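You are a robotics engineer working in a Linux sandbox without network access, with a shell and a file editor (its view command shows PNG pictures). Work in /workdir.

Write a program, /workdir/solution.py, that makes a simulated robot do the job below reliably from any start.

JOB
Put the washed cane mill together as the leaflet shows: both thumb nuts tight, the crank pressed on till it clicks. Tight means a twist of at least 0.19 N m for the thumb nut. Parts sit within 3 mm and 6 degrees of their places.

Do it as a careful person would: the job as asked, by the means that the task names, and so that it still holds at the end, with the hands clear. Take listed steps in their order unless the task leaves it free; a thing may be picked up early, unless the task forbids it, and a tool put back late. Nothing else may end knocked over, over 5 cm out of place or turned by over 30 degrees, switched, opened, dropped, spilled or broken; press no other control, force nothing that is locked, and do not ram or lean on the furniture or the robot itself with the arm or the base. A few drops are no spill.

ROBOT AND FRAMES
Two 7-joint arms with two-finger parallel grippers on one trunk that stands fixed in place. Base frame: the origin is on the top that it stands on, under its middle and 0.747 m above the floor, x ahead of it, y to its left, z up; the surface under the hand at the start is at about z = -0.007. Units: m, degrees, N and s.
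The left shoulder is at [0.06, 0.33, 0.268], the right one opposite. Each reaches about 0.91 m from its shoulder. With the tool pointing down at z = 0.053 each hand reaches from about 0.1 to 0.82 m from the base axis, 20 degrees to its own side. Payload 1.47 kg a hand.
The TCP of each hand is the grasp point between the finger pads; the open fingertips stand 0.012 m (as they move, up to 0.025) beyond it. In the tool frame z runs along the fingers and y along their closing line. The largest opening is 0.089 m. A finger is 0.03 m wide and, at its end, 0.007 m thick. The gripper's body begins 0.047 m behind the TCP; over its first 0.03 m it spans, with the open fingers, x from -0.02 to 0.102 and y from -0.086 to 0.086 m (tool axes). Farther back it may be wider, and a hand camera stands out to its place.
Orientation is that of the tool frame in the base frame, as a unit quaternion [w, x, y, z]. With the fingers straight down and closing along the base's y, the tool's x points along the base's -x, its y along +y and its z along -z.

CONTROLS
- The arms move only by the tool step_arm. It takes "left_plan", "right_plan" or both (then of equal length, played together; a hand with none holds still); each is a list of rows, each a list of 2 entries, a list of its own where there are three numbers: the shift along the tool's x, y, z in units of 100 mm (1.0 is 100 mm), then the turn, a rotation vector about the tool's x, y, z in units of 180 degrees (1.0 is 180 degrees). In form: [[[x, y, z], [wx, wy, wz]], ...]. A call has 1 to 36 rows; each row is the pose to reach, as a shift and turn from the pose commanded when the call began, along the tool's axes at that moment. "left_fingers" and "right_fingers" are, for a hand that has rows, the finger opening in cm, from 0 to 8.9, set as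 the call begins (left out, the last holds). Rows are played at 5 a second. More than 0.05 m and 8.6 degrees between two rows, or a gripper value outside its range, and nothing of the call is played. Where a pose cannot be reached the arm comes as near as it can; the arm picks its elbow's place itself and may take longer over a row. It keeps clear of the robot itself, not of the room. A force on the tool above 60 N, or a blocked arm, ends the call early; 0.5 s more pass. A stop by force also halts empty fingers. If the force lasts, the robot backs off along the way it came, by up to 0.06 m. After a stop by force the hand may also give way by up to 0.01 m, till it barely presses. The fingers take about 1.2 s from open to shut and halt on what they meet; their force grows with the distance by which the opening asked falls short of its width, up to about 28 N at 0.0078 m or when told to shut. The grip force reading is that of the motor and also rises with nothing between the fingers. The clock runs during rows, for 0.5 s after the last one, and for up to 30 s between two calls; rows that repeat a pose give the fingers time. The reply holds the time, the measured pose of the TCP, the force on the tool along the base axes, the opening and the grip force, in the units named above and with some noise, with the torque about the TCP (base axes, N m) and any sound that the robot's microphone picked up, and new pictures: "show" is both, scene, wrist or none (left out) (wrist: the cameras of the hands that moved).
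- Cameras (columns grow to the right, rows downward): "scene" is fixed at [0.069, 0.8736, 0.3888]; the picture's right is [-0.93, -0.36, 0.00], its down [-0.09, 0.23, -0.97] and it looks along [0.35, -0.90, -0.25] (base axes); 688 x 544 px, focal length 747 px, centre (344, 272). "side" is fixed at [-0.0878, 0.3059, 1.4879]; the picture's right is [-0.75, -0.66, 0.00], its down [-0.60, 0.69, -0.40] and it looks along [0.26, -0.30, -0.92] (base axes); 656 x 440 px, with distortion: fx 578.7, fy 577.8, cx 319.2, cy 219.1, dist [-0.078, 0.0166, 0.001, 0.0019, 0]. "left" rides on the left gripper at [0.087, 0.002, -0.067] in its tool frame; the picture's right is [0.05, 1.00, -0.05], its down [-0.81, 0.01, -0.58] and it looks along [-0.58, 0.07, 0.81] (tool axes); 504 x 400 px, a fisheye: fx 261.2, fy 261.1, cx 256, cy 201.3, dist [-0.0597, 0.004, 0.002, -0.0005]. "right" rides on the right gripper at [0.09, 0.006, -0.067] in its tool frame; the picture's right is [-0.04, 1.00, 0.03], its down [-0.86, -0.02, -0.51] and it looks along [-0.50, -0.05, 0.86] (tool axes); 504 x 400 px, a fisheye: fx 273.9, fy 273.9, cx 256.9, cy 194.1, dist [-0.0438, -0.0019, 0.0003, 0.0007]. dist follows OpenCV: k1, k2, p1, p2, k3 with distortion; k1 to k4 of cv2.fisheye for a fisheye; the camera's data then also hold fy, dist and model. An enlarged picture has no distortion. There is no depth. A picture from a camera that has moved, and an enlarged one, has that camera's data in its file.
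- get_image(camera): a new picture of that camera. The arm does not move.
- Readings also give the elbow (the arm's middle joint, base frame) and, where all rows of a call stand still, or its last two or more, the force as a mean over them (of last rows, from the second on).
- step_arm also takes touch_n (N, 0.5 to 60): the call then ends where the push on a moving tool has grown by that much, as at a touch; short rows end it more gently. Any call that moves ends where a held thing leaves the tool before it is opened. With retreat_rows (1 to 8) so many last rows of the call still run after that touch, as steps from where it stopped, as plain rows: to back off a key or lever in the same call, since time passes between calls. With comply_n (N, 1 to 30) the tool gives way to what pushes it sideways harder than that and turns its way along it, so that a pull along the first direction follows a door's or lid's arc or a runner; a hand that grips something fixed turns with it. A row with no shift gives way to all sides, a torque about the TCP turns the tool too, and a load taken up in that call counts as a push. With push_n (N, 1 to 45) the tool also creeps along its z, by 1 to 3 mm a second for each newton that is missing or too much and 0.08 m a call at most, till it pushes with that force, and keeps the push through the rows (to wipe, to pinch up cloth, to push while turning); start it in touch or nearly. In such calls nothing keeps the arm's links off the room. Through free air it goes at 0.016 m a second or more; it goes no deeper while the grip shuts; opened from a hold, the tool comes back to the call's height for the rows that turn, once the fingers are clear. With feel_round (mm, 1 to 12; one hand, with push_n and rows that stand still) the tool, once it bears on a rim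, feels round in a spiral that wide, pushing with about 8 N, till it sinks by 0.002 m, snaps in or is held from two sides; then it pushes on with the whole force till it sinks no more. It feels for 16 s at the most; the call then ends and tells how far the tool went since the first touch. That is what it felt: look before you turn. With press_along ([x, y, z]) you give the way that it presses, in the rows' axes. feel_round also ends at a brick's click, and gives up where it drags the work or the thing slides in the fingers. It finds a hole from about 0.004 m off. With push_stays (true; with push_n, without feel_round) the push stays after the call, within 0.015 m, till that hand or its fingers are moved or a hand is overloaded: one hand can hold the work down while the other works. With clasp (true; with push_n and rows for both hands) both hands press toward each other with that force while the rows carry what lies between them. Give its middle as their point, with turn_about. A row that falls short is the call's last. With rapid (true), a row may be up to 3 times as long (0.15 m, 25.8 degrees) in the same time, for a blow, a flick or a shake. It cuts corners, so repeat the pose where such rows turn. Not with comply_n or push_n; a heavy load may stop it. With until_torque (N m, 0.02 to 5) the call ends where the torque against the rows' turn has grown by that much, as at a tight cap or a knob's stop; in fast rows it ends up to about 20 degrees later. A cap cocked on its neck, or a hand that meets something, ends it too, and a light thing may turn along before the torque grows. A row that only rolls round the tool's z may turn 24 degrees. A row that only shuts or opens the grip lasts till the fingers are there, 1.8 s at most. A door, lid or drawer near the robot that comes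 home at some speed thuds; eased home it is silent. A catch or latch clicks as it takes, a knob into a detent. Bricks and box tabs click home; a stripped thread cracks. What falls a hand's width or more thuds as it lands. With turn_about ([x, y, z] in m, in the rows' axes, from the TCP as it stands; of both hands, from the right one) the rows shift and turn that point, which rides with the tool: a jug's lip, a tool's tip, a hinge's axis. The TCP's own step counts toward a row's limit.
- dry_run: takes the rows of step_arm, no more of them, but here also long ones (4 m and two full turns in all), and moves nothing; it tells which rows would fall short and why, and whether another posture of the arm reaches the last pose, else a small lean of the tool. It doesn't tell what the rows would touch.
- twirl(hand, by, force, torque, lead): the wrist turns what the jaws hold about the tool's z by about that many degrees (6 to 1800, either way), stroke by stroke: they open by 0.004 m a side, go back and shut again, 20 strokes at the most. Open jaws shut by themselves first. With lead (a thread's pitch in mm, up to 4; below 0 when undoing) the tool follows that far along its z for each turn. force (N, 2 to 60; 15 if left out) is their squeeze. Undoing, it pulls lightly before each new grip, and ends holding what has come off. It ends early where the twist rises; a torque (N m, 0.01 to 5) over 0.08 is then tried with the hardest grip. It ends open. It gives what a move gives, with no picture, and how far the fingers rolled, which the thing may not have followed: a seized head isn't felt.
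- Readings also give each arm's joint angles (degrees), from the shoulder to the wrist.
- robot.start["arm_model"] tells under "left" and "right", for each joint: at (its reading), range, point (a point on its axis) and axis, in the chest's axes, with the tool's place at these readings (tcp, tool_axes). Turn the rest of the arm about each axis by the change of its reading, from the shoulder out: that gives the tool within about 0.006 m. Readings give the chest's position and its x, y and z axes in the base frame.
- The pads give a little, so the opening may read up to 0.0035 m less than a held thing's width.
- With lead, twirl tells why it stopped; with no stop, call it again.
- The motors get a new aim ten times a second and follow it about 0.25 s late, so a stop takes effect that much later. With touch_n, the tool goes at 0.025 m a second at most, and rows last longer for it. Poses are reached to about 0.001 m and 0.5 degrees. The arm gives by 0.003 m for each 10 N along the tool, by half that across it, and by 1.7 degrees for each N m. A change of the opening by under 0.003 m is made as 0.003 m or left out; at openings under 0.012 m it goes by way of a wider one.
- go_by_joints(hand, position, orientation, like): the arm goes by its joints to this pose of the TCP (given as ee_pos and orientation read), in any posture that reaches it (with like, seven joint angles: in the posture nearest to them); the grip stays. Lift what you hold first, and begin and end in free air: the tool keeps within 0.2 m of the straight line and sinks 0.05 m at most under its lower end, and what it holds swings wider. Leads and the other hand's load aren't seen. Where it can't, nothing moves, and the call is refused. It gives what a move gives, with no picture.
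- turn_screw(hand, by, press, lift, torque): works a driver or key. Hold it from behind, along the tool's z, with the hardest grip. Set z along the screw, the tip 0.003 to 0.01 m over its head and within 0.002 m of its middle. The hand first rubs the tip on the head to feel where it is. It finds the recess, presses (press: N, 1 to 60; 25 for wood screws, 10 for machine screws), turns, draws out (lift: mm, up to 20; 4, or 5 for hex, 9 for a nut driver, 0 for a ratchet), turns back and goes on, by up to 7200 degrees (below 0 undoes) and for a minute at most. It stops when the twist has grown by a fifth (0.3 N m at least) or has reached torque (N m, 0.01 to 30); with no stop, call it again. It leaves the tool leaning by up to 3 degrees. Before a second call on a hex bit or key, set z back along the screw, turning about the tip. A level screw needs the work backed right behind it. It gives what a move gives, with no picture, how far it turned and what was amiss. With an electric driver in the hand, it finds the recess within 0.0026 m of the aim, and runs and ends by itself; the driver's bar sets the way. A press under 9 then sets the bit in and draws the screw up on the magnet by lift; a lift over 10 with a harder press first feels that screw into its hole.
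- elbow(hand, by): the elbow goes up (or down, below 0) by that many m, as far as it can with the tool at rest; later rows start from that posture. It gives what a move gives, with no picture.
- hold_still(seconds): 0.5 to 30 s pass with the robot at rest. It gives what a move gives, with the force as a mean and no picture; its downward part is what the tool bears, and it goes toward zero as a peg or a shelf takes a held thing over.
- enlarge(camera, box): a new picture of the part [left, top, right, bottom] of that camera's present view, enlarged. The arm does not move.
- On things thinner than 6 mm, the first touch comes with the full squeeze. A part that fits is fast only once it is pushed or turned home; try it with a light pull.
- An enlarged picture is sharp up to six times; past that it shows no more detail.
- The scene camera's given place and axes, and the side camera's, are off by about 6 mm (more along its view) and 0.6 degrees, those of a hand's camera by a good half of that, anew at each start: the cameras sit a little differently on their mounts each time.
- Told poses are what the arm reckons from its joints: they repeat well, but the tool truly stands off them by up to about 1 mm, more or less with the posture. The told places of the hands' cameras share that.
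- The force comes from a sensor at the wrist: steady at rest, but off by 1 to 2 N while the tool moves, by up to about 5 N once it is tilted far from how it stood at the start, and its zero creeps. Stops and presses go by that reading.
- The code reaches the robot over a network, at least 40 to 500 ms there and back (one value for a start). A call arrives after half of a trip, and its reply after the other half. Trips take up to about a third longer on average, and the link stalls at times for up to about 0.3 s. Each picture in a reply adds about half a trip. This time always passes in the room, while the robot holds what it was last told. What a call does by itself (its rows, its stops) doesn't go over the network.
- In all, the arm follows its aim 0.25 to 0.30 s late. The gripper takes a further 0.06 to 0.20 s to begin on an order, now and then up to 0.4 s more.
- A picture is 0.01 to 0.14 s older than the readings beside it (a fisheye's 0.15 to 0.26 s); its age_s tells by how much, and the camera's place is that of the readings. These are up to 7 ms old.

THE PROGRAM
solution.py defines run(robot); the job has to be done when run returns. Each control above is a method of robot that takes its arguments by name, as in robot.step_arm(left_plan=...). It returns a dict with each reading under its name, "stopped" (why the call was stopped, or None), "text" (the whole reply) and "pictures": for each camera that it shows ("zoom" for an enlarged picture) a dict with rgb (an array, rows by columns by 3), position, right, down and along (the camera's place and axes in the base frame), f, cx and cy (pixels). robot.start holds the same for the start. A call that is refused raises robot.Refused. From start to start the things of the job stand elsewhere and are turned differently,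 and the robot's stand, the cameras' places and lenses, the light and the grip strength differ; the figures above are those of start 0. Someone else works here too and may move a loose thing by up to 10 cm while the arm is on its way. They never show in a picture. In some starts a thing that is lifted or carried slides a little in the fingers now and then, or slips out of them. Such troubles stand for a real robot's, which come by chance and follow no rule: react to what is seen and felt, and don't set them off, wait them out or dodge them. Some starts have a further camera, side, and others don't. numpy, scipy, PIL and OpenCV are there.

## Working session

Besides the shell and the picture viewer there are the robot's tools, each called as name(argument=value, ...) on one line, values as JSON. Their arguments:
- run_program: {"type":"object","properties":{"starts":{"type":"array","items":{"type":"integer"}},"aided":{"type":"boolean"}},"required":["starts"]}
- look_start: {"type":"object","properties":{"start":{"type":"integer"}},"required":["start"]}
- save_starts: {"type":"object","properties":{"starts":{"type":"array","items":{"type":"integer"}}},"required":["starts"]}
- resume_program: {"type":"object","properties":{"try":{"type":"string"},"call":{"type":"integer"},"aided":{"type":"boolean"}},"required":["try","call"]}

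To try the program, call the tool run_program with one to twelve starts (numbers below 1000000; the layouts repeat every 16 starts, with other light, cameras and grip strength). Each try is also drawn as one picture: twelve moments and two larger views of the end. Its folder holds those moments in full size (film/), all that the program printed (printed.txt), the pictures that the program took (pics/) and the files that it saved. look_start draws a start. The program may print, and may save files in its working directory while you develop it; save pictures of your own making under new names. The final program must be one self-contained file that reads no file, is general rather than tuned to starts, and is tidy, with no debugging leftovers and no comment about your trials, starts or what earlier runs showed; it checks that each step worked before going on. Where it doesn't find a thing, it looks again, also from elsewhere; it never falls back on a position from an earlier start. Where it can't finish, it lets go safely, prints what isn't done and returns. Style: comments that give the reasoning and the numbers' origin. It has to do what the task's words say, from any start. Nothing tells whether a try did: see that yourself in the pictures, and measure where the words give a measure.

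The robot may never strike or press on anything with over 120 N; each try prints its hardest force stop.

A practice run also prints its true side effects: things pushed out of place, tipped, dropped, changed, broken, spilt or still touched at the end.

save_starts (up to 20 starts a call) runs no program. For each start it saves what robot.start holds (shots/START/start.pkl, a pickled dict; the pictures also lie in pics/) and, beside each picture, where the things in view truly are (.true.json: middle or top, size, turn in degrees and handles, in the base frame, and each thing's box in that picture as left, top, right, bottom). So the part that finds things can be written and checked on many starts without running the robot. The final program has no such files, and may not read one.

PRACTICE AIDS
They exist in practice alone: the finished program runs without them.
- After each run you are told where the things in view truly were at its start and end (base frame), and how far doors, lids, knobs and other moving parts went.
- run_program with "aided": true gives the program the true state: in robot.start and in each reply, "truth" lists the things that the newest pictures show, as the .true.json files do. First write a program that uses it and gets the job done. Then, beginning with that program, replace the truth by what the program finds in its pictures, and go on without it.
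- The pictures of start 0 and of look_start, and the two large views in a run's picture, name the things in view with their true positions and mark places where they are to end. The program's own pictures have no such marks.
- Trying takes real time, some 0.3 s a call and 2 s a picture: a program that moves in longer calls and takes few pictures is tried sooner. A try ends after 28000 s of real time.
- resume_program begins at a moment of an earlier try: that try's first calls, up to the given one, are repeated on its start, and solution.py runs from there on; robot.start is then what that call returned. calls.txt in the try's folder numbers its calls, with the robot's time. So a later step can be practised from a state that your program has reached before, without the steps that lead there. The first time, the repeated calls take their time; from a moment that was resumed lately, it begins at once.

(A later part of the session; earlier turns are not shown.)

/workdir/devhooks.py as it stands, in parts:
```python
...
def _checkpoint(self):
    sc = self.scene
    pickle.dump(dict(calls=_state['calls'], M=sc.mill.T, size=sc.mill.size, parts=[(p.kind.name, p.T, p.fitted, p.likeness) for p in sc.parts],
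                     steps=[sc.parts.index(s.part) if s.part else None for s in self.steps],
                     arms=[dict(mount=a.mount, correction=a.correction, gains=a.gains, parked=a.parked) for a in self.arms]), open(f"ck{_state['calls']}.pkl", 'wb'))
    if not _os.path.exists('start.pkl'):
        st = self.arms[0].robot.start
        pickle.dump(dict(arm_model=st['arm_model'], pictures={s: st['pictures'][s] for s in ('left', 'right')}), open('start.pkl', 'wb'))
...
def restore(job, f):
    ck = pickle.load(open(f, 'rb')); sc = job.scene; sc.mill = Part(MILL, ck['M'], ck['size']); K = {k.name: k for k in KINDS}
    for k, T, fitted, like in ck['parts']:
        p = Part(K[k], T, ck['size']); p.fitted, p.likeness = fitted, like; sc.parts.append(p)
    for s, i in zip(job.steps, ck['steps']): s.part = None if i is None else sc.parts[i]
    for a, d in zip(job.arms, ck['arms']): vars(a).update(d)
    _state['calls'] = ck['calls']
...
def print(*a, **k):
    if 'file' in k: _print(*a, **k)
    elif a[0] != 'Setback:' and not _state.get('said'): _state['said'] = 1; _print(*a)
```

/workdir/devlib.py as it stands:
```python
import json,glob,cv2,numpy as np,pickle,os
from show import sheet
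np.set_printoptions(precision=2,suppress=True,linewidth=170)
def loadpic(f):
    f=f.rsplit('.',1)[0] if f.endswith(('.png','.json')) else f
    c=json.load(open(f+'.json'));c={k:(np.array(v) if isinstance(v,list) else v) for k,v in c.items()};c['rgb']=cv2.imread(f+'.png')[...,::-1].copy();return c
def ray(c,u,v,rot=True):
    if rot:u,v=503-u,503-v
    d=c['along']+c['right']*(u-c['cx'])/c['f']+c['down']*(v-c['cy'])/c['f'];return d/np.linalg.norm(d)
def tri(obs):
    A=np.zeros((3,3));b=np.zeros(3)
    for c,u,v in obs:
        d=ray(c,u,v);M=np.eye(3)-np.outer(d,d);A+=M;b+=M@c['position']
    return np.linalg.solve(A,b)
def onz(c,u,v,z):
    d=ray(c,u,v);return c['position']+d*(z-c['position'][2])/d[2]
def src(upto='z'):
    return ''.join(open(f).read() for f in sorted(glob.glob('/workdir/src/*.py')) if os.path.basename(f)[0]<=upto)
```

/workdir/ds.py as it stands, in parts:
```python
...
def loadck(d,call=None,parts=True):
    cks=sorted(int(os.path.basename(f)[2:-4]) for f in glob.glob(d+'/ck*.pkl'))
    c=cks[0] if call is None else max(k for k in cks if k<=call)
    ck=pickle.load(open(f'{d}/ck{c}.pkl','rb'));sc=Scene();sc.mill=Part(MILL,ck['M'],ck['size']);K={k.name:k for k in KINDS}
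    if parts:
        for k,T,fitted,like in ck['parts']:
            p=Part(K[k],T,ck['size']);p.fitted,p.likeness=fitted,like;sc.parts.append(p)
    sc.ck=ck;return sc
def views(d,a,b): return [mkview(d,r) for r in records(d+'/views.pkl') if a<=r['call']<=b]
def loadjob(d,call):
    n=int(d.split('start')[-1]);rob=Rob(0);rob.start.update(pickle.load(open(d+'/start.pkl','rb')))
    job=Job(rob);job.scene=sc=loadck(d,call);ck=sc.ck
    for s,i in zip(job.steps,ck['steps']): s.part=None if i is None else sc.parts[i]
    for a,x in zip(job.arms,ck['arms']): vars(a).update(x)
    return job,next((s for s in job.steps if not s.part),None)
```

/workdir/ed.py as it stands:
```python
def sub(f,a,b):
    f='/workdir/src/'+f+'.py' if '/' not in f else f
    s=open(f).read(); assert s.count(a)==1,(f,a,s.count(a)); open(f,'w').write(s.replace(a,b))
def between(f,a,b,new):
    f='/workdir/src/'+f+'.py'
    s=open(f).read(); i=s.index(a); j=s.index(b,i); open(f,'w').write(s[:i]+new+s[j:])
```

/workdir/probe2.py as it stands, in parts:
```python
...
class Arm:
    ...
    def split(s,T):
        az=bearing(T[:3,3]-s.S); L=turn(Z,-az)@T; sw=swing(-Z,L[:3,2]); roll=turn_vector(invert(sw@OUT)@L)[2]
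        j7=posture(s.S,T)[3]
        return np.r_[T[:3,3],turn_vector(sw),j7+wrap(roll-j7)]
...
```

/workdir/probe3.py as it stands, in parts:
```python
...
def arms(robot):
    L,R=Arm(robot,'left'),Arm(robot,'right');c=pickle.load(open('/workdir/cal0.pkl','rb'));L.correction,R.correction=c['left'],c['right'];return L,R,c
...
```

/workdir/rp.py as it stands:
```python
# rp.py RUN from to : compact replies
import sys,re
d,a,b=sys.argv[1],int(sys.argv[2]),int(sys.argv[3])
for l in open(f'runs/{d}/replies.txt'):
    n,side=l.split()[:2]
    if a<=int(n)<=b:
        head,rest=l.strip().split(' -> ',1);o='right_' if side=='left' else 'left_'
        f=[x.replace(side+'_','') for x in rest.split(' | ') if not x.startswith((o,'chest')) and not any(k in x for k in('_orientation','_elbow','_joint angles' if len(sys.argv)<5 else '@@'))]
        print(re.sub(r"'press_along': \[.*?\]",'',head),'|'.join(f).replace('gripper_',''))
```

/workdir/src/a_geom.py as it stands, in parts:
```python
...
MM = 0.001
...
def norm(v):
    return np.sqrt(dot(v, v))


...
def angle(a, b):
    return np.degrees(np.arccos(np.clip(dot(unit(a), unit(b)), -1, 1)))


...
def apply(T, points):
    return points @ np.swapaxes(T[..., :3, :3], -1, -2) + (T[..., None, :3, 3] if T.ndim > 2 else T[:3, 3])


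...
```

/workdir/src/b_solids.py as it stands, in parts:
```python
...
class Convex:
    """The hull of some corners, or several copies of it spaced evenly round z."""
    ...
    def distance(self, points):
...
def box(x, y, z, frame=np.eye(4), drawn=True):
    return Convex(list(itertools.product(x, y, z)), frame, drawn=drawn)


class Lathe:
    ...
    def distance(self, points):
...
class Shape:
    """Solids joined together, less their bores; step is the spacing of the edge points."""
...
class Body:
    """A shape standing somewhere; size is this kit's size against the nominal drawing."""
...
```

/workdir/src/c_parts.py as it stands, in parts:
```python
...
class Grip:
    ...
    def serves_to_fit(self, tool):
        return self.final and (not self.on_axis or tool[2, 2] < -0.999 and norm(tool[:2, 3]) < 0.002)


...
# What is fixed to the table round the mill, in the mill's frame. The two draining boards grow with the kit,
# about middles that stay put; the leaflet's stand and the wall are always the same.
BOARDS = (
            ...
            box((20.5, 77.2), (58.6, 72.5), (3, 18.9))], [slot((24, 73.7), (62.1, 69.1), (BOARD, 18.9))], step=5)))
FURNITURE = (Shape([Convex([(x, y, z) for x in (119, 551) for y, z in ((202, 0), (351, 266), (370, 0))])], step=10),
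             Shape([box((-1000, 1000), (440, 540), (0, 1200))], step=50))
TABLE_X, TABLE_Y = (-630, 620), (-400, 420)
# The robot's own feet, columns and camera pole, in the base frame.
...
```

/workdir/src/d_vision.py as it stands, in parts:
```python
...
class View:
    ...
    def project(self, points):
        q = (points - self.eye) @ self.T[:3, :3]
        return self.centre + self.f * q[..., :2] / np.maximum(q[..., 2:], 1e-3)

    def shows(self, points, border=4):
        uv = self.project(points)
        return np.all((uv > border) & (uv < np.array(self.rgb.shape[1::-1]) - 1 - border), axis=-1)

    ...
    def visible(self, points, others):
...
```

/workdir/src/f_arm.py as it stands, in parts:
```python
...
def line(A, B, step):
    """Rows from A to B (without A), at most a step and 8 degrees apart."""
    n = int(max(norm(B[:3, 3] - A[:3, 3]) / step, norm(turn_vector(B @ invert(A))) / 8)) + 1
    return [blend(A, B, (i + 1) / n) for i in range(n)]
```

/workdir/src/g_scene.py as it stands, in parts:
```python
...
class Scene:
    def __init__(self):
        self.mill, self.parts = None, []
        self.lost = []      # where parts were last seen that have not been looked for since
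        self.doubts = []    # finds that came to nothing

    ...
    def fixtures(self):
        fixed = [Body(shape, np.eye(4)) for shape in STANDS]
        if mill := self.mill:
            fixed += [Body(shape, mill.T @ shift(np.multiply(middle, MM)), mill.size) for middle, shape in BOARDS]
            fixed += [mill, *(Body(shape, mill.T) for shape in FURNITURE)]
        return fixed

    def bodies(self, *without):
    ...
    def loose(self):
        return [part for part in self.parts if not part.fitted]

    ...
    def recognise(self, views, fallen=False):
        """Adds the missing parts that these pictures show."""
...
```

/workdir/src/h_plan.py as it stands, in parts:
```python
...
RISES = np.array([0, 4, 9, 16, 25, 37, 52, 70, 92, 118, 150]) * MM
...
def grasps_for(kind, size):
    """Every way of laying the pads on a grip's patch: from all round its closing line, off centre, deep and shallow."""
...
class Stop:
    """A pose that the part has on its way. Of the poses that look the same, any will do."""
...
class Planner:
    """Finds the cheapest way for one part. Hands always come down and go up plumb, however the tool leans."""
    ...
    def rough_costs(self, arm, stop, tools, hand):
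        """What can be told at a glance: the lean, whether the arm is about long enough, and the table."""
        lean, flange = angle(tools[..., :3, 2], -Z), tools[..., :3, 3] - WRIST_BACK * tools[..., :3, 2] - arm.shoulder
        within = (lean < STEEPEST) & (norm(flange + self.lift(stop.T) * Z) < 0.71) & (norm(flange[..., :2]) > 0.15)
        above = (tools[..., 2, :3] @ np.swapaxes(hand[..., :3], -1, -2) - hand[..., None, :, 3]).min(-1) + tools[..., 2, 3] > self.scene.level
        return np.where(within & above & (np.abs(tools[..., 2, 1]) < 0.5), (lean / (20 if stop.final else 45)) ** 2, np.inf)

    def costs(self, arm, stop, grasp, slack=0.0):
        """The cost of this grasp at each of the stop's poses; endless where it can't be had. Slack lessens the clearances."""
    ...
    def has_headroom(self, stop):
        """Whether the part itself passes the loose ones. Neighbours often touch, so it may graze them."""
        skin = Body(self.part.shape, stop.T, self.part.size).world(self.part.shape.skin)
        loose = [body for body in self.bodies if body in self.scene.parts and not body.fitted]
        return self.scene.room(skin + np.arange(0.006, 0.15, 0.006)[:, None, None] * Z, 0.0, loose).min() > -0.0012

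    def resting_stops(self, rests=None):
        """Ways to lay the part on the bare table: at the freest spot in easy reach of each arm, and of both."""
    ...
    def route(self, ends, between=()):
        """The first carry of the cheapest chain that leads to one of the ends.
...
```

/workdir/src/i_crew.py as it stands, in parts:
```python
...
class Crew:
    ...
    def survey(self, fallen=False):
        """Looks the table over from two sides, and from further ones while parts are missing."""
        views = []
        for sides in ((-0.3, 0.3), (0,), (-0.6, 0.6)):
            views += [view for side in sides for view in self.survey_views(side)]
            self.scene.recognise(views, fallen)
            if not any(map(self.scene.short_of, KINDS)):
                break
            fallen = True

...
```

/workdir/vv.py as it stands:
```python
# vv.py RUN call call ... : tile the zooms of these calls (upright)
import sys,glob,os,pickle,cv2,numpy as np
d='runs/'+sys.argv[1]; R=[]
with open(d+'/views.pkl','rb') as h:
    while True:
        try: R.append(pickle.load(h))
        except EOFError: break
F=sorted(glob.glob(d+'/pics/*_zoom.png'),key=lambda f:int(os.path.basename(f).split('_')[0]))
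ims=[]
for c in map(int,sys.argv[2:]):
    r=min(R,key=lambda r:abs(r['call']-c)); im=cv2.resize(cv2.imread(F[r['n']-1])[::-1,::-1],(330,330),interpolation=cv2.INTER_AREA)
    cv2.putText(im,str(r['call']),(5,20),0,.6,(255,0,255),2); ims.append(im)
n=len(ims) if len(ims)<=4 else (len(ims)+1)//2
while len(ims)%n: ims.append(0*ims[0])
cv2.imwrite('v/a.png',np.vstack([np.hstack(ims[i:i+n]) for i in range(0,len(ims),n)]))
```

View /workdir/v/a.png

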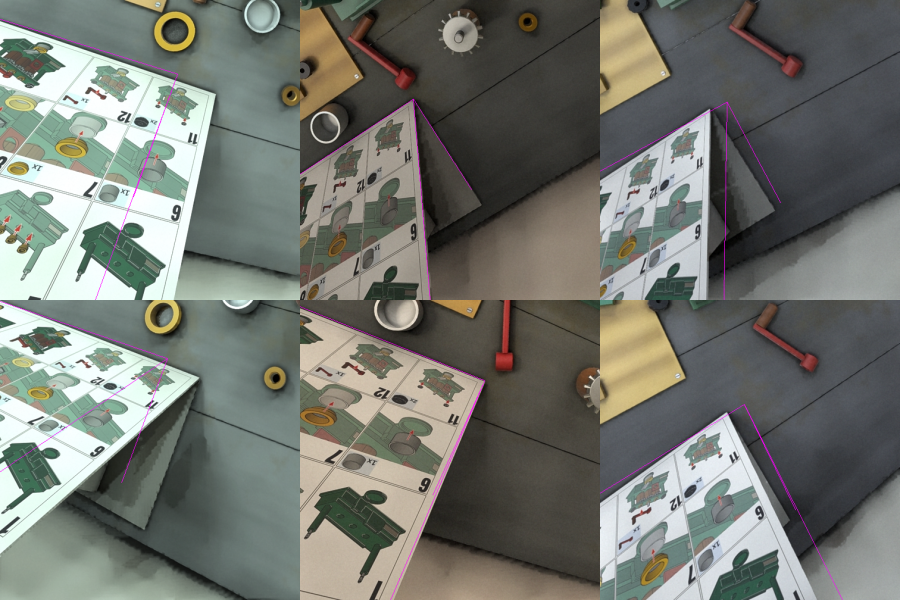

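```bash
cd /workdir && export OPENBLAS_NUM_THREADS=1 && cat > t1.py <<'EOF'
from ds import *
rows=[]
D={int(d.split('start')[-1]):d for d in sorted(glob.glob('runs/02[026]_start*')) if glob.glob(d+'/ck*')}
for s,d in sorted(D.items()):
    sc=loadck(d); M=sc.mill.T
    x,t=np.meshgrid(np.arange(-200,760,2.),np.arange(60,-30,-2.))
    P=apply(M,np.stack([x,202+np.where(t>0,t*.489,t),np.maximum(t,0)*.872],-1).reshape(-1,3)*MM)
    acc=np.zeros((len(P),3)); best=np.full(len(P),1e9)
    for v in views(d,45,125):
        if v.f>1500 or v.f<600: continue
        u=v.project(P); ok=(np.abs(u-252).max(1)<248)&((P-v.T[:3,3])@v.T[:3,2]>0); r=norm(P-v.T[:3,3]); ok&=r<best
        acc[ok]=v.rgb[u[ok,1].astype(int),u[ok,0].astype(int)]; best[ok]=r[ok]
    im=acc.reshape(*x.shape,3).astype(np.uint8).copy()
    for xx in (0,119,551): cv2.line(im,((xx+200)//2,20),((xx+200)//2,45),(255,0,255),1)
    im[30,::4]=(255,0,255); cv2.putText(im,str(s),(2,15),0,.5,(255,255,0),1); im[-1]=0; rows.append(im)
while len(rows)%2: rows.append(0*rows[0])
n=len(rows)//2
cv2.imwrite('v/a.png',np.hstack([np.vstack(rows[:n]),np.vstack(rows[n:])])[...,::-1])
EOF
python3 t1.py
```

```text
(no output)
```

View /workdir/v/a.png

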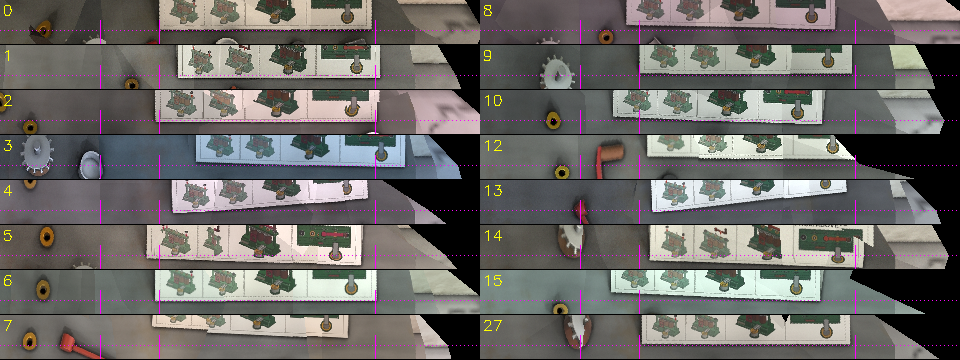

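```bash
cd /workdir; sed -n '/^class View/,/^def fit/p' src/d_vision.py | head -80; sed -n '/def showing/,$p' src/g_scene.py; grep -n "class Body" -A22 src/b_solids.py | head -40
```

```text
class View:
    """An enlarged picture, the camera's pose, and the hand's own parts that stand in its way."""

    def __init__(self, picture, T, screens=(), gains=(1, 1, 1)):
        self.rgb, self.f, self.gains = picture["rgb"], picture["f"], np.float32(gains)
        self.centre = np.array([picture["cx"], picture["cy"]]) - 0.5
        self.T, self.screens = T, list(screens)

    @property
    def eye(self):
        return self.T[:3, 3]

    def project(self, points):
        q = (points - self.eye) @ self.T[:3, :3]
        return self.centre + self.f * q[..., :2] / np.maximum(q[..., 2:], 1e-3)

    def shows(self, points, border=4):
        uv = self.project(points)
        return np.all((uv > border) & (uv < np.array(self.rgb.shape[1::-1]) - 1 - border), axis=-1)

    def pixels_per_metre(self, points):
        return self.f / ((points - self.eye) @ self.T[:3, 2])

    def on_level(self, uv, z):
        rays = np.column_stack([(uv - self.centre) / self.f, np.ones(len(uv))]) @ self.T[:3, :3].T
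        return self.eye + rays * ((z - self.eye[2]) / np.minimum(rays[:, 2:], -0.2))

    def visible(self, points, others):
        seen = self.shows(points)
        if seen.any():
            # Only bodies near the line of sight can hide anything.
            middle = points[seen].mean(0)
            spread, line = norm(points[seen] - middle).max(), self.eye - middle
            for body in (*self.screens, *others):
                along = np.clip((body.middle - middle) @ line / (line @ line), 0, 1)
                if seen.any() and norm(body.middle - middle - along * line) < body.radius + spread:
                    seen[seen] = ~body.hides(points[seen], self.eye)
        return seen

    def edges_of(self, body, others):
        """Edge points of the body (in its own frame) that this picture ought to show."""
        points, tangents = body.shape.seen_edges(body.local(self.eye))
        world = body.world(points)
        across = norm(np.cross(tangents @ body.T[:3, :3].T, unit(world - self.eye))) > 0.3
        seen = across & self.visible(world, others)
        return points[seen], tangents[seen]

    def find_edges(self, points, tangents, reach, slide):
        """Looks across each predicted edge for the real one, within reach (m).

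        Gives the offsets in pixels, their contrast, their direction, and how an offset changes as its point moves."""
        uv, scale = self.project(points), self.pixels_per_metre(points)
        along = unit(self.project(points + 1e-4 * tangents) - uv)
        across = along[:, ::-1] * [1, -1]
        span = max(3.0, reach * np.median(scale))
        step, blur = span / 9, max(1.0, span / 12)
        side = 2 * blur
        grid = (slide + uv[:, None, None] + across[:, None, None] * (np.arange(-11, 12) * step)[:, None]
                + along[:, None, None] * np.array([-side, 0, side])[:, None, None])
        u0, v0 = np.maximum(grid.min((0, 1, 2)) - 3 * blur, 0).astype(int)
        u1, v1 = np.maximum(grid.max((0, 1, 2)) + 3 * blur, 0).astype(int) + 2
        crop = self.rgb[v0:v1, u0:u1]
        if not crop.size:
            return np.zeros(len(uv)), np.zeros(len(uv)), across, np.zeros((len(uv), 3))
        image = cv2.GaussianBlur(cv2.transform(crop.astype(np.float32), OPPONENT), (0, 0), blur)
        strip = cv2.remap(image, (grid - [u0, v0]).reshape(len(uv), -1, 2).astype(np.float32), None,
                          cv2.INTER_LINEAR, borderMode=cv2.BORDER_REPLICATE).reshape(len(uv), 3, 23, 3)
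        # A step of height h, blurred, has the slope h / (2.5 blur). Edges that run over 30 degrees off cancel out.
        rise = norm((strip[:, :, 2:] - strip[:, :, :-2]).mean(1)) / (2 * step)
        skew = norm(strip[:, 2, 1:-1] - strip[:, 0, 1:-1]) / (2 * side)
        left, mid, right = rise[:, :-2], rise[:, 1:-1], rise[:, 2:]
        contrast = np.sqrt(np.maximum(mid ** 2 - 3 * skew[:, 1:-1] ** 2, 0)) * 2.5 * blur
        contrast *= (mid >= left) & (mid > right) & (contrast > FAINTEST_EDGE)
        offset = (np.arange(-9, 10) + 0.5 * (right - left) / np.maximum(2 * mid - left - right, 1e-6)) * step
        best = np.argmax(contrast / (contrast + 15) * np.exp(-(np.arange(-9, 10) / 8) ** 2), axis=1)
        rows = np.arange(len(uv))
        slope = np.column_stack([across, -dot(across, uv - self.centre) / self.f]) * scale[:, None]
        return np.clip(offset[rows, best], -span, span), contrast[rows, best], across, slope @ self.T[:3, :3].T


    def showing(self, part, views, share=0.5):
        """Of the pictures that show so much of the part, the best one from each standpoint."""
        core, others = part.world(part.shape.core[:50]), self.bodies(part)
        ranked = sorted(((view.visible(core, others).mean(), i) for i, view in enumerate(views) if view.shows(part.middle)))
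        return list({tuple(views[i].eye.round(2)): views[i] for seen, i in ranked if seen > share}.values())[-3:]

    def likeness(self, part, views, reach=0.004, give=(0.005, 0.005, 0.002), lean=(6, 6, 10), axes=np.eye(3), instead_of=None):
        """Fits the part to the pictures, and tells how well its edges and its colour are borne out."""
        others, tints = self.bodies(part, instead_of), []
        fit(part, views, others, reach, give, lean, axes)
        if part.kind.turns == TEETH:
            # Teeth that start far out of step don't pull into step by themselves.
            trials = [Body(part.shape, part.T @ turn(Z, third * 120 / TEETH), part.size) for third in (-1, 1)]
            for trial in trials:
                fit(trial, views, others, 0.002, give, lean, axes)
            vars(part).update(vars(max(part, *trials, key=lambda body: body.evidence)))
        core = part.world(part.shape.core[:50])
        for view in views:
            u, v = view.project(core[view.visible(core, others)]).round().astype(int).T
            if len(u):
                tints.append(colour_mask(view.rgb[None, v, u], view.gains, part.kind.colours).mean())
        part.likeness = part.support * min(np.mean(tints or [0]) / 0.6, 1)
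        return part.likeness

    def true_twin(self, part, views):
        """The part as it was just fitted, or its twin if that explains clearly more edges."""
        if twin := part.twin():
            self.likeness(twin, views, reach=0.002, instead_of=part)
            if twin.evidence > part.evidence + 0.02 * part.seen:
                return twin
        return part

    def examine(self, score, rivals, eye, views):
        """The rival pose that explains most edges. What matches well in one picture only may stand on something."""
        rivals = [part for part in rivals[:4] if self.lay_down(part, eye)]
        raised = [Part(part.kind, shift(lift * unit(eye - part.middle)) @ part.T, part.size)
                  for part in rivals[:1] for lift in (0.006, 0.012, 0.019)]
        tried = []
        for parts in (rivals, raised):
            tried += [part for part in parts if self.likeness(part, self.showing(part, views)) > 0.6 * LIKELY]
            if score < 0.6 or any(part.likeness > SURE for part in tried):
                break
        if not tried:
            return None
        best = max(tried, key=lambda part: part.evidence)
        views = self.showing(best, views)
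        best = self.true_twin(best, views)
        doubts = sum(part.kind is best.kind and norm(part.middle - best.middle) < 0.008 for part in self.doubts)
        best.likeness *= DOUBT ** (doubts + (len(views) < 2))
        return best

    def recognise(self, views, fallen=False):
        """Adds the missing parts that these pictures show."""
        wanted, found, tried = [kind for kind in KINDS if self.short_of(kind)], [], []
        places = [(score, rivals, view.eye) for view in views
                  for score, rivals in search(view, wanted, self.level + 0.003, self.mill.size, fallen) if score > 0.45]
        for score, rivals, eye in sorted(places, key=lambda place: -place[0]):
            first, sure = rivals[0], [part for part in found if part.likeness > SURE]
            if (self.on_table(first.middle) and sum(part.kind is first.kind for part in sure) < self.short_of(first.kind)
                    and sum(kind is first.kind and norm(middle - first.middle) < 0.015 for kind, middle in tried) < 2
                    and self.lay_down(first, eye) and not any(map(first.overlaps, self.parts + sure))):
                tried.append((first.kind, first.middle))
                found += filter(None, [self.examine(score, rivals, eye, views)])
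        self.found = found  #D
        for part in sorted(found, key=lambda part: -part.likeness):
            if part.likeness > LIKELY and self.short_of(part.kind) and not any(map(part.overlaps, self.parts)):
                part.square_up()
                self.parts.append(part)
                log('found', part.kind.name, part.likeness, part.middle / MM, 'tilt', angle(part.T[:3, 2], Z))  #D


182:class Body:
183-    """A shape standing somewhere; size is this kit's size against the nominal drawing."""
184-
185-    def __init__(self, shape, T, size=1.0):
186-        self.shape, self.T, self.size = shape, T, size
187-
188-    def world(self, points):
189-        return apply(self.T, np.asarray(points, float) * (self.size * MM))
190-
191-    def local(self, points):
192-        return (points - self.T[:3, 3]) @ self.T[:3, :3] / (self.size * MM)
193-
194-    @property
195-    def middle(self):
196-        return self.world(self.shape.middle)
197-
198-    @property
199-    def radius(self):
200-        return self.shape.radius * self.size * MM
201-
202-    def distance(self, points, within=0.06):
203-        """Signed distance in metres; beyond `within`, that of the bounding box will do."""
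204-        q = self.local(points)
```

```bash
cd /workdir && export OPENBLAS_NUM_THREADS=1 && cat > t0.py <<'EOF'
from ed import *
between('c_parts','FURNITURE = (','TABLE_X, TABLE_Y','''WALL = Shape([box((-1000, 1000), (440, 540), (0, 1200))], step=50)
LEAFLET_SECTION = ((0, 0), (154, 275), (170, 0))     # its stand, from the foot back and up
''')
sub('c_parts',"about middles that stay put; the leaflet's stand and the wall are always the same.","about middles that stay put.")
sub('g_scene',"self.mill, self.parts = None, []","self.mill, self.parts, self.furniture = None, [], [WALL]")
sub('g_scene',"for shape in FURNITURE)]\n        return fixed\n",'''for shape in self.furniture)]
        return fixed

    def find_leaflet(self, views):
        """The leaflet's stand may be in a hand's way. Its foot is the long line at which the table turns white."""
        x, y = np.meshgrid(np.arange(-60, 700, 2), np.arange(150, 290, 2))
        ground = apply(self.mill.T, np.stack([x, y, 0 * x], -1).reshape(-1, 3) * MM)
        whiteness = np.ma.masked_all((len(views), len(ground)))
        for row, view in zip(whiteness, views):
            seen = view.visible(ground, [self.mill])
            u, v = view.project(ground[seen]).round().astype(int).T
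            row[seen] = view.rgb[v, u].min(1)
        whiteness = np.ma.median(whiteness, axis=0).reshape(x.shape)
        rim = (whiteness[3:] > whiteness[:-3] + 45).filled(False)
        xs, ys = x[0, rim.any(0)], y[rim.argmax(0) + 2, 0][rim.any(0)]
        on_line = max((np.abs(ys - at - slope * (xs - 330)) < 4 for at in y[:, 0] for slope in np.arange(-0.2, 0.2, 0.01)), key=np.sum)
        log('leaflet', on_line.sum())  #D
        if on_line.sum() > 60:
            # Chance finds further along the line stand alone; the sheet's own lie close together.
            on_line &= np.sum(np.abs(xs - xs[on_line, None]) < 60, axis=0) > 18
            foot, ends = np.polyfit(xs[on_line], ys[on_line], 1), xs[on_line][[0, -1]] + (-8, 8)
            log(ends, np.polyval(foot, ends))  #D
            corners = [(end - foot[0] * back, np.polyval(foot, end) + back, up) for end in ends for back, up in LEAFLET_SECTION]
            self.furniture = [WALL, Shape([Convex(corners)], step=10)]
''')
sub('i_crew',"            self.scene.recognise(views, fallen)\n            if not any","            self.scene.find_leaflet(views)\n            self.scene.recognise(views, fallen)\n            if not any")
EOF
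cat ed.py; python3 t0.py; grep -n -B1 -A3 "^WALL" src/c_parts.py; cat > t1.py <<'EOF'
from ds import *
import ds
def log(*a): print(*[np.round(x) if not isinstance(x,str) else x for x in a],end=' ')
ds.log=log
D={int(d.split('start')[-1]):d for d in sorted(glob.glob('runs/02[026]_start*')) if glob.glob(d+'/ck*')}
rows=[]
for s,d in sorted(D.items()):
    sc=loadck(d); V=[v for v in views(d,55,sc.ck['calls'])][:48]; t=time.time(); print(s,end=' '); sc.find_leaflet(V); print(round(time.time()-t,1))
    x,y=np.meshgrid(np.arange(-600,700,4.),np.arange(500,130,-4.)); P=apply(sc.mill.T,np.stack([x,y,0*x],-1).reshape(-1,3)*MM)
    acc=np.zeros((len(P),3)); best=np.full(len(P),1e9)
    for v in V:
        u=v.project(P); ok=v.shows(P); r=norm(P-v.T[:3,3]); ok&=r<best
        acc[ok]=v.rgb[u[ok,1].astype(int),u[ok,0].astype(int)]; best[ok]=r[ok]
    im=acc.reshape(*x.shape,3).astype(np.uint8).copy(); im[15,::3]=(255,0,255)
    H=sc.furniture[-1].skin; 
    for p in H[H[:,2]<1]: 
        if p[1]<260 and p[0]<698: im[int((500-p[1])/4),int((p[0]+600)/4)]=(255,0,255)
    cv2.putText(im,str(s),(2,85),0,.5,(255,255,0),1); rows.append(im)
cv2.imwrite('v/a.png',np.hstack([np.vstack(rows[i:i+4]) for i in range(0,16,4)])[...,::-1])
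EOF
python3 t1.py
```

```text
def sub(f,a,b):
    f='/workdir/src/'+f+'.py' if '/' not in f else f
    s=open(f).read(); assert s.count(a)==1,(f,a,s.count(a)); open(f,'w').write(s.replace(a,b))
def between(f,a,b,new):
    f='/workdir/src/'+f+'.py'
    s=open(f).read(); i=s.index(a); j=s.index(b,i); open(f,'w').write(s[:i]+new+s[j:])
147-            box((20.5, 77.2), (58.6, 72.5), (3, 18.9))], [slot((24, 73.7), (62.1, 69.1), (BOARD, 18.9))], step=5)))
148:WALL = Shape([box((-1000, 1000), (440, 540), (0, 1200))], step=50)
149-LEAFLET_SECTION = ((0, 0), (154, 275), (170, 0))     # its stand, from the foot back and up
150-TABLE_X, TABLE_Y = (-630, 620), (-400, 420)
151-# The robot's own feet, columns and camera pole, in the base frame.
0 leaflet 213 [110 558] [201. 203.] 0.2
1 leaflet 203 [146 566] [196. 196.] 0.2
2 leaflet 220 [102 566] [198. 198.] 0.2
3 leaflet 213 [184 622] [208. 197.] 0.2
4 leaflet 206 [136 558] [195. 220.] 0.2
5 leaflet 218 [ 84 534] [196. 182.] 0.2
6 leaflet 223 [102 564] [200. 202.] 0.2
7 leaflet 226 [ 94 702] [228. 201.] 0.2
8 leaflet 204 [ 84 520] [209. 204.] 0.2
9 leaflet 213 [110 550] [204. 204.] 0.2
10 leaflet 208 [ 56 490] [206. 194.] 0.2
12 leaflet 251 [126 706] [213. 210.] 0.2
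13 leaflet 198 [138 704] [197. 244.] 0.2
14 leaflet 217 [130 576] [192. 177.] 0.2
15 leaflet 211 [ 50 490] [212. 200.] 0.2
27 leaflet 227 [116 552] [204. 204.] 0.2
```

View /workdir/v/a.png

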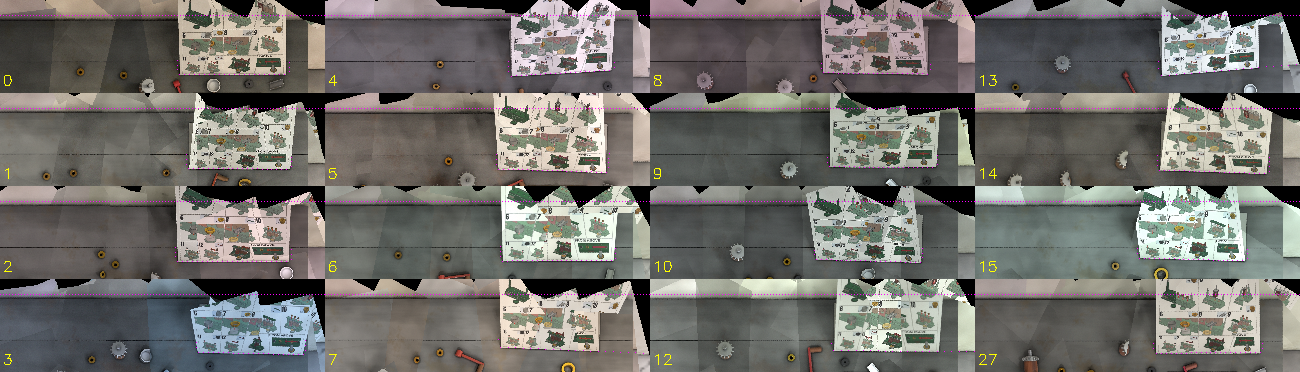

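```bash
cd /workdir && export OPENBLAS_NUM_THREADS=1 && cat > t0.py <<'EOF'
from ed import *
sub('g_scene',"np.arange(-60, 700, 2)","np.arange(-60, TABLE_X[1] - 4, 2)")
sub('g_scene',"            self.furniture = [WALL, Shape","            self.stand = corners  #D\n            self.furniture = [WALL, Shape")
sub('/workdir/devhooks.py',"M=sc.mill.T,","M=sc.mill.T, stand=getattr(sc, 'stand', None),")
sub('/workdir/devhooks.py',"    for k, T, fitted, like in ck['parts']:","    sc.stand = ck.get('stand') or [(x, 202 + y, z) for x in (119, 551) for y, z in LEAFLET_SECTION]; sc.furniture.append(Shape([Convex(sc.stand)], step=10))\n    for k, T, fitted, like in ck['parts']:")
sub('/workdir/ds.py',"    if parts:\n","    sc.stand = ck.get('stand') or [(x, 202 + y, z) for x in (119, 551) for y, z in LEAFLET_SECTION]; sc.furniture.append(Shape([Convex(sc.stand)], step=10))\n    if parts:\n")
EOF
python3 t0.py; cat > t1.py <<'EOF'
from ds import *
np.set_printoptions(precision=1,suppress=True,linewidth=200)
for d in ('runs/026_start12','runs/026_start13'):
    job,step=loadjob(d,99999); sc=job.scene
    p=[p for p in sc.loose() if p.kind is step.kind][0]; pl=Planner(job,p); st=Stop(p.T,pl.turns); G=grasps_for(p.kind,p.size)
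    goal=Stop(job.goal(step),pl.turns,True); R=list(pl.resting_stops())
    print(d,'goal',[sum(np.isfinite(pl.costs(a,goal,g).min()) for g in G if g.grip.serves_to_fit(g.T)) for a in job.arms],len(R))
    a=job.arms[1]
    for g in G:
        c=pl.costs(a,st,g)
        if np.isfinite(c.min()):
            print(' ',g.grip.width,g.T[:3,2],g.T[:3,3]/MM,'lean %.0f'%angle((st.poses[c.argmin()]@g.T)[:3,2],-Z),'rest',sum(np.isfinite(pl.costs(a,r,g).min()) for r in R))
    c=pl.route([goal],R); print(c.cost,len(pl.examined))
EOF
python3 t1.py | cut -c1-100
```

```text
runs/026_start12 goal [np.int64(98), np.int64(95)] 24
  47.1 [ 0. -1. -0.] [-0.  22.1 59. ] lean 0 rest 0
  47.1 [ 0. -1. -0.] [-0.  22.1 64.5] lean 0 rest 0
  47.1 [ 0. -1. -0.] [ 0.  22.1 53.5] lean 0 rest 0
  47.1 [ 0. -1. -0.] [-0.  22.1 70. ] lean 0 rest 0
  47.1 [ 0. -1. -0.] [ 0.  22.1 48. ] lean 0 rest 0
  47.1 [0. 1. 0.] [ -0.  -22.1  59. ] lean 0 rest 0
  47.1 [0. 1. 0.] [ -0.  -22.1  53.5] lean 0 rest 0
  47.1 [0. 1. 0.] [  0.  -22.1  64.5] lean 0 rest 0
  47.1 [0. 1. 0.] [ -0.  -22.1  48. ] lean 0 rest 0
  47.1 [0. 1. 0.] [  0.  -22.1  70. ] lean 0 rest 0Traceback (most recent call last):
  File "/workdir/t1.py", line 13, in <module>
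    c=pl.route([goal],R); print(c.cost,len(pl.examined))
                                           ^^^^^^^^^^^
AttributeError: 'Planner' object has no attribute 'examined'
```

```bash
cd /workdir && export OPENBLAS_NUM_THREADS=1 && cat > t1.py <<'EOF'
from ds import *
np.set_printoptions(precision=1,suppress=True,linewidth=200)
for d in ('runs/026_start13',):
    job,step=loadjob(d,99999); sc=job.scene
    p=[p for p in sc.loose() if p.kind is step.kind][0]; pl=Planner(job,p); st=Stop(p.T,pl.turns); G=grasps_for(p.kind,p.size)
    goal=Stop(job.goal(step),pl.turns,True); R=list(pl.resting_stops())
    print(d,'goal',[sum(np.isfinite(pl.costs(a,goal,g).min()) for g in G if g.grip.serves_to_fit(g.T)) for a in job.arms],len(R))
    a=job.arms[1]
    for g in G:
        c=pl.costs(a,st,g)
        if np.isfinite(c.min()):
            print(' ',g.grip.width,g.T[:3,2],g.T[:3,3]/MM,'lean %.0f'%angle((st.poses[c.argmin()]@g.T)[:3,2],-Z),'rest',sum(np.isfinite(pl.costs(a,r,g).min()) for r in R))
    c=pl.route([goal],R); print(c.cost, pl.has_headroom(goal), [(q.kind.name,q.middle/MM) for q in sc.loose()])
EOF
python3 t1.py | cut -c1-200
```

```text
runs/026_start13 goal [np.int64(2), np.int64(2)] 3
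  28.2 [ 0.9  0.  -0.5] [-17.9   0.   26.4] lean 36 rest 0
  28.2 [ 0.9  0.  -0.5] [-15.1   0.   31.2] lean 39 rest 0
  28.2 [ 0.9  0.  -0.5] [-10.3   0.   28.5] lean 36 rest 0
  28.2 [ 0.7  0.  -0.7] [-17.5   0.   27.3] lean 25 rest 0
  28.2 [ 0.7  0.  -0.7] [-13.6   0.   31.2] lean 25 rest 0
  28.2 [ 0.7  0.  -0.7] [-12.2   0.   29.8] lean 25 rest 0
  28.2 [ 0.7  0.  -0.7] [-9.8  0.  35.1] lean 25 rest 0
  28.2 [ 0.7  0.  -0.7] [-8.3  0.  33.7] lean 21 rest 0
  28.2 [ 0.7  0.  -0.7] [-4.4  0.  29.8] lean 21 rest 0
  28.2 [ 0.5  0.  -0.9] [-17.2   0.   28.5] lean 6 rest 0
  28.2 [ 0.5  0.  -0.9] [-21.9   0.   25.8] lean 6 rest 0
  28.2 [-0.9  0.  -0.5] [17.9  0.  26.4] lean 39 rest 0
  28.2 [-0.9  0.  -0.5] [15.1  0.  31.2] lean 36 rest 0
  28.2 [-1.   0.  -0.3] [21.3  0.  26.9] lean 53 rest 0
  28.2 [-1.   0.  -0.3] [16.   0.  25.5] lean 53 rest 0
inf True [('crank', array([512.7,  65.5,   7.1])), ('thumb nut', array([353. , -74.4,   7. ]))]
```

```bash
cd /workdir && export OPENBLAS_NUM_THREADS=1 && cat > t1.py <<'EOF'
from ds import *
np.set_printoptions(precision=1,suppress=True,linewidth=200)
job,step=loadjob('runs/026_start13',99999); sc=job.scene
p=[p for p in sc.loose() if p.kind is step.kind][0]; pl=Planner(job,p); st=Stop(p.T,pl.turns); G=grasps_for(p.kind,p.size)
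R=list(pl.resting_stops()); print([r.T[:3,3]/MM for r in R], sc.level/MM)
a=job.arms[1]
print([[sum(np.isfinite(pl.costs(a,r,g).min()) for g in G) for r in R] for a in job.arms])
g=[g for g in G if np.isfinite(pl.costs(a,st,g).min())][9]
for r in R:
    tools=r.poses@g.T; rc=pl.rough_costs(a,r,tools,g.hand); print(rc.min(), (apply(tools[0],g.hand[:,:3])[:,2]-g.hand[:,3]).min()/MM, [(Body(p.shape,r.T,p.size).distance(apply(tools[0],g.hand[:,:3])+h*Z)-g.hand[:,3]).min().round(4)/MM for h in RISES[:7]])
EOF
python3 t1.py | cut -c1-300
```

```text
[array([300. , 620. ,  -2.5]), array([120. , 120. ,  -2.5]), array([160. , -40. ,  -2.5])] -2.509663994308398
[[np.int64(43), np.int64(28), np.int64(43)], [np.int64(0), np.int64(43), np.int64(38)]]
inf -4.1685985478575915 [np.float64(3.2), np.float64(3.2), np.float64(4.4), np.float64(8.1), np.float64(14.399999999999999), np.float64(23.599999999999998), np.float64(37.4)]
inf -4.1685985478575915 [np.float64(3.2), np.float64(3.2), np.float64(4.4), np.float64(8.1), np.float64(14.399999999999999), np.float64(23.599999999999998), np.float64(37.4)]
inf -4.1685985478575915 [np.float64(3.2), np.float64(3.2), np.float64(4.4), np.float64(8.1), np.float64(14.399999999999999), np.float64(23.599999999999998), np.float64(37.4)]
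```

```bash
cd /workdir && export OPENBLAS_NUM_THREADS=1 && awk '/== carry bush in the top plate .middle/{n++} n==1' runs/026_start14/log.txt | grep -E "\] (try|in|twist|hold|host)" | sed -n 3,20p | cut -c1-110; python3 rp.py 026_start14 2008 2016 | cut -c1-118; python3 vv.py 026_start14 1998 2010 2012 2013
```

```text
[2414s c1999 cpu106] hold 0.84 121 [ 0.05 -0.29  0.19] [ 0.02 -0.02  0.  ]
[2414s c2000 cpu106] host 0.9 131 [-0.26  0.24 -0.13]
[2416s c2001 cpu106] try (0.2, 0)
[2426s c2003 cpu106] in (0, 0) [ 0.56 -0.15 10.72] [-0.12  0.16 -0.7 ]
[2427s c2004 cpu106] in (0, 0) [ 0.58 -0.34 10.62] [ 0.46  0.23 -0.7 ]
[2427s c2004 cpu106] twist
[2431s c2007 cpu106] in (0, 0) [ 0.93 -0.15 10.82] [ 0.29  0.14 -0.8 ]
[2432s c2008 cpu106] in (0, 0) [ 0.99 -0.19 10.72] [ 0.08  0.21 -0.8 ]
[2432s c2008 cpu106] twist
[2436s c2011 cpu106] in (0, 0) [ 0.79 -0.23 10.72] [ 0.   0.  -0.5]
[2438s c2012 cpu106] in (0, 0) [ 0.93 -0.26 10.62] [ 0.33 -0.15 -0.3 ]
[2438s c2013 cpu106] hold 0.8 66 [ 0.25 -0.1  -0.28] [ 0.   -0.24  0.  ]
[2440s c2015 cpu106] hold 0.88 121 [ 0.24 -0.18 -0.04] [0.1  0.09 0.  ]
[2440s c2016 cpu106] host 0.06 133 [ 0.69  0.19 -0.1 ]
[2441s c2017 cpu106] try (1.1, 0)
[2445s c2018 cpu106] in (0, 0) [ 0.16 -0.2  36.27] [ 0.01  0.   -1.4 ]
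[2447s c2019 cpu106] in (0, 0) [ 0.52 -0.17 36.27] [-0.55  0.08 -1.31]
[2447s c2019 cpu106] twist
2008 right step_arm {'touch_n': 6} t: 2432.3|ee_pos: [0.3465, -0.05, 0.1818]|ft_force: [-0.2, -0.3, 0.2]|torque: [0.03
2009 right step_arm {} t: 2433.3|ee_pos: [0.3463, -0.0505, 0.1827]|ft_force: [0.3, -0.4, -3.5]|torque: [0.07, 0.01, 0.
2010 right step_arm {} t: 2434.3|ee_pos: [0.3464, -0.0501, 0.1844]|ft_force: [-0.4, -0.2, -0.8]|torque: [0.06, -0.01, 
2011 right step_arm {'touch_n': 6} t: 2436.2|ee_pos: [0.3463, -0.0503, 0.1818]|ft_force: [-0.4, -0.2, -0.1]|torque: [0
2012 right step_arm {'touch_n': 6} t: 2437.8|ee_pos: [0.3464, -0.0502, 0.1817]|ft_force: [-0.2, 0.1, -0.3]|torque: [0.
2014 right step_arm {} t: 2439.5|ee_pos: [0.346, -0.0503, 0.2225]|ft_force: [-0.5, -0.2, -3.4]|torque: [0.05, -0.01, 0
```

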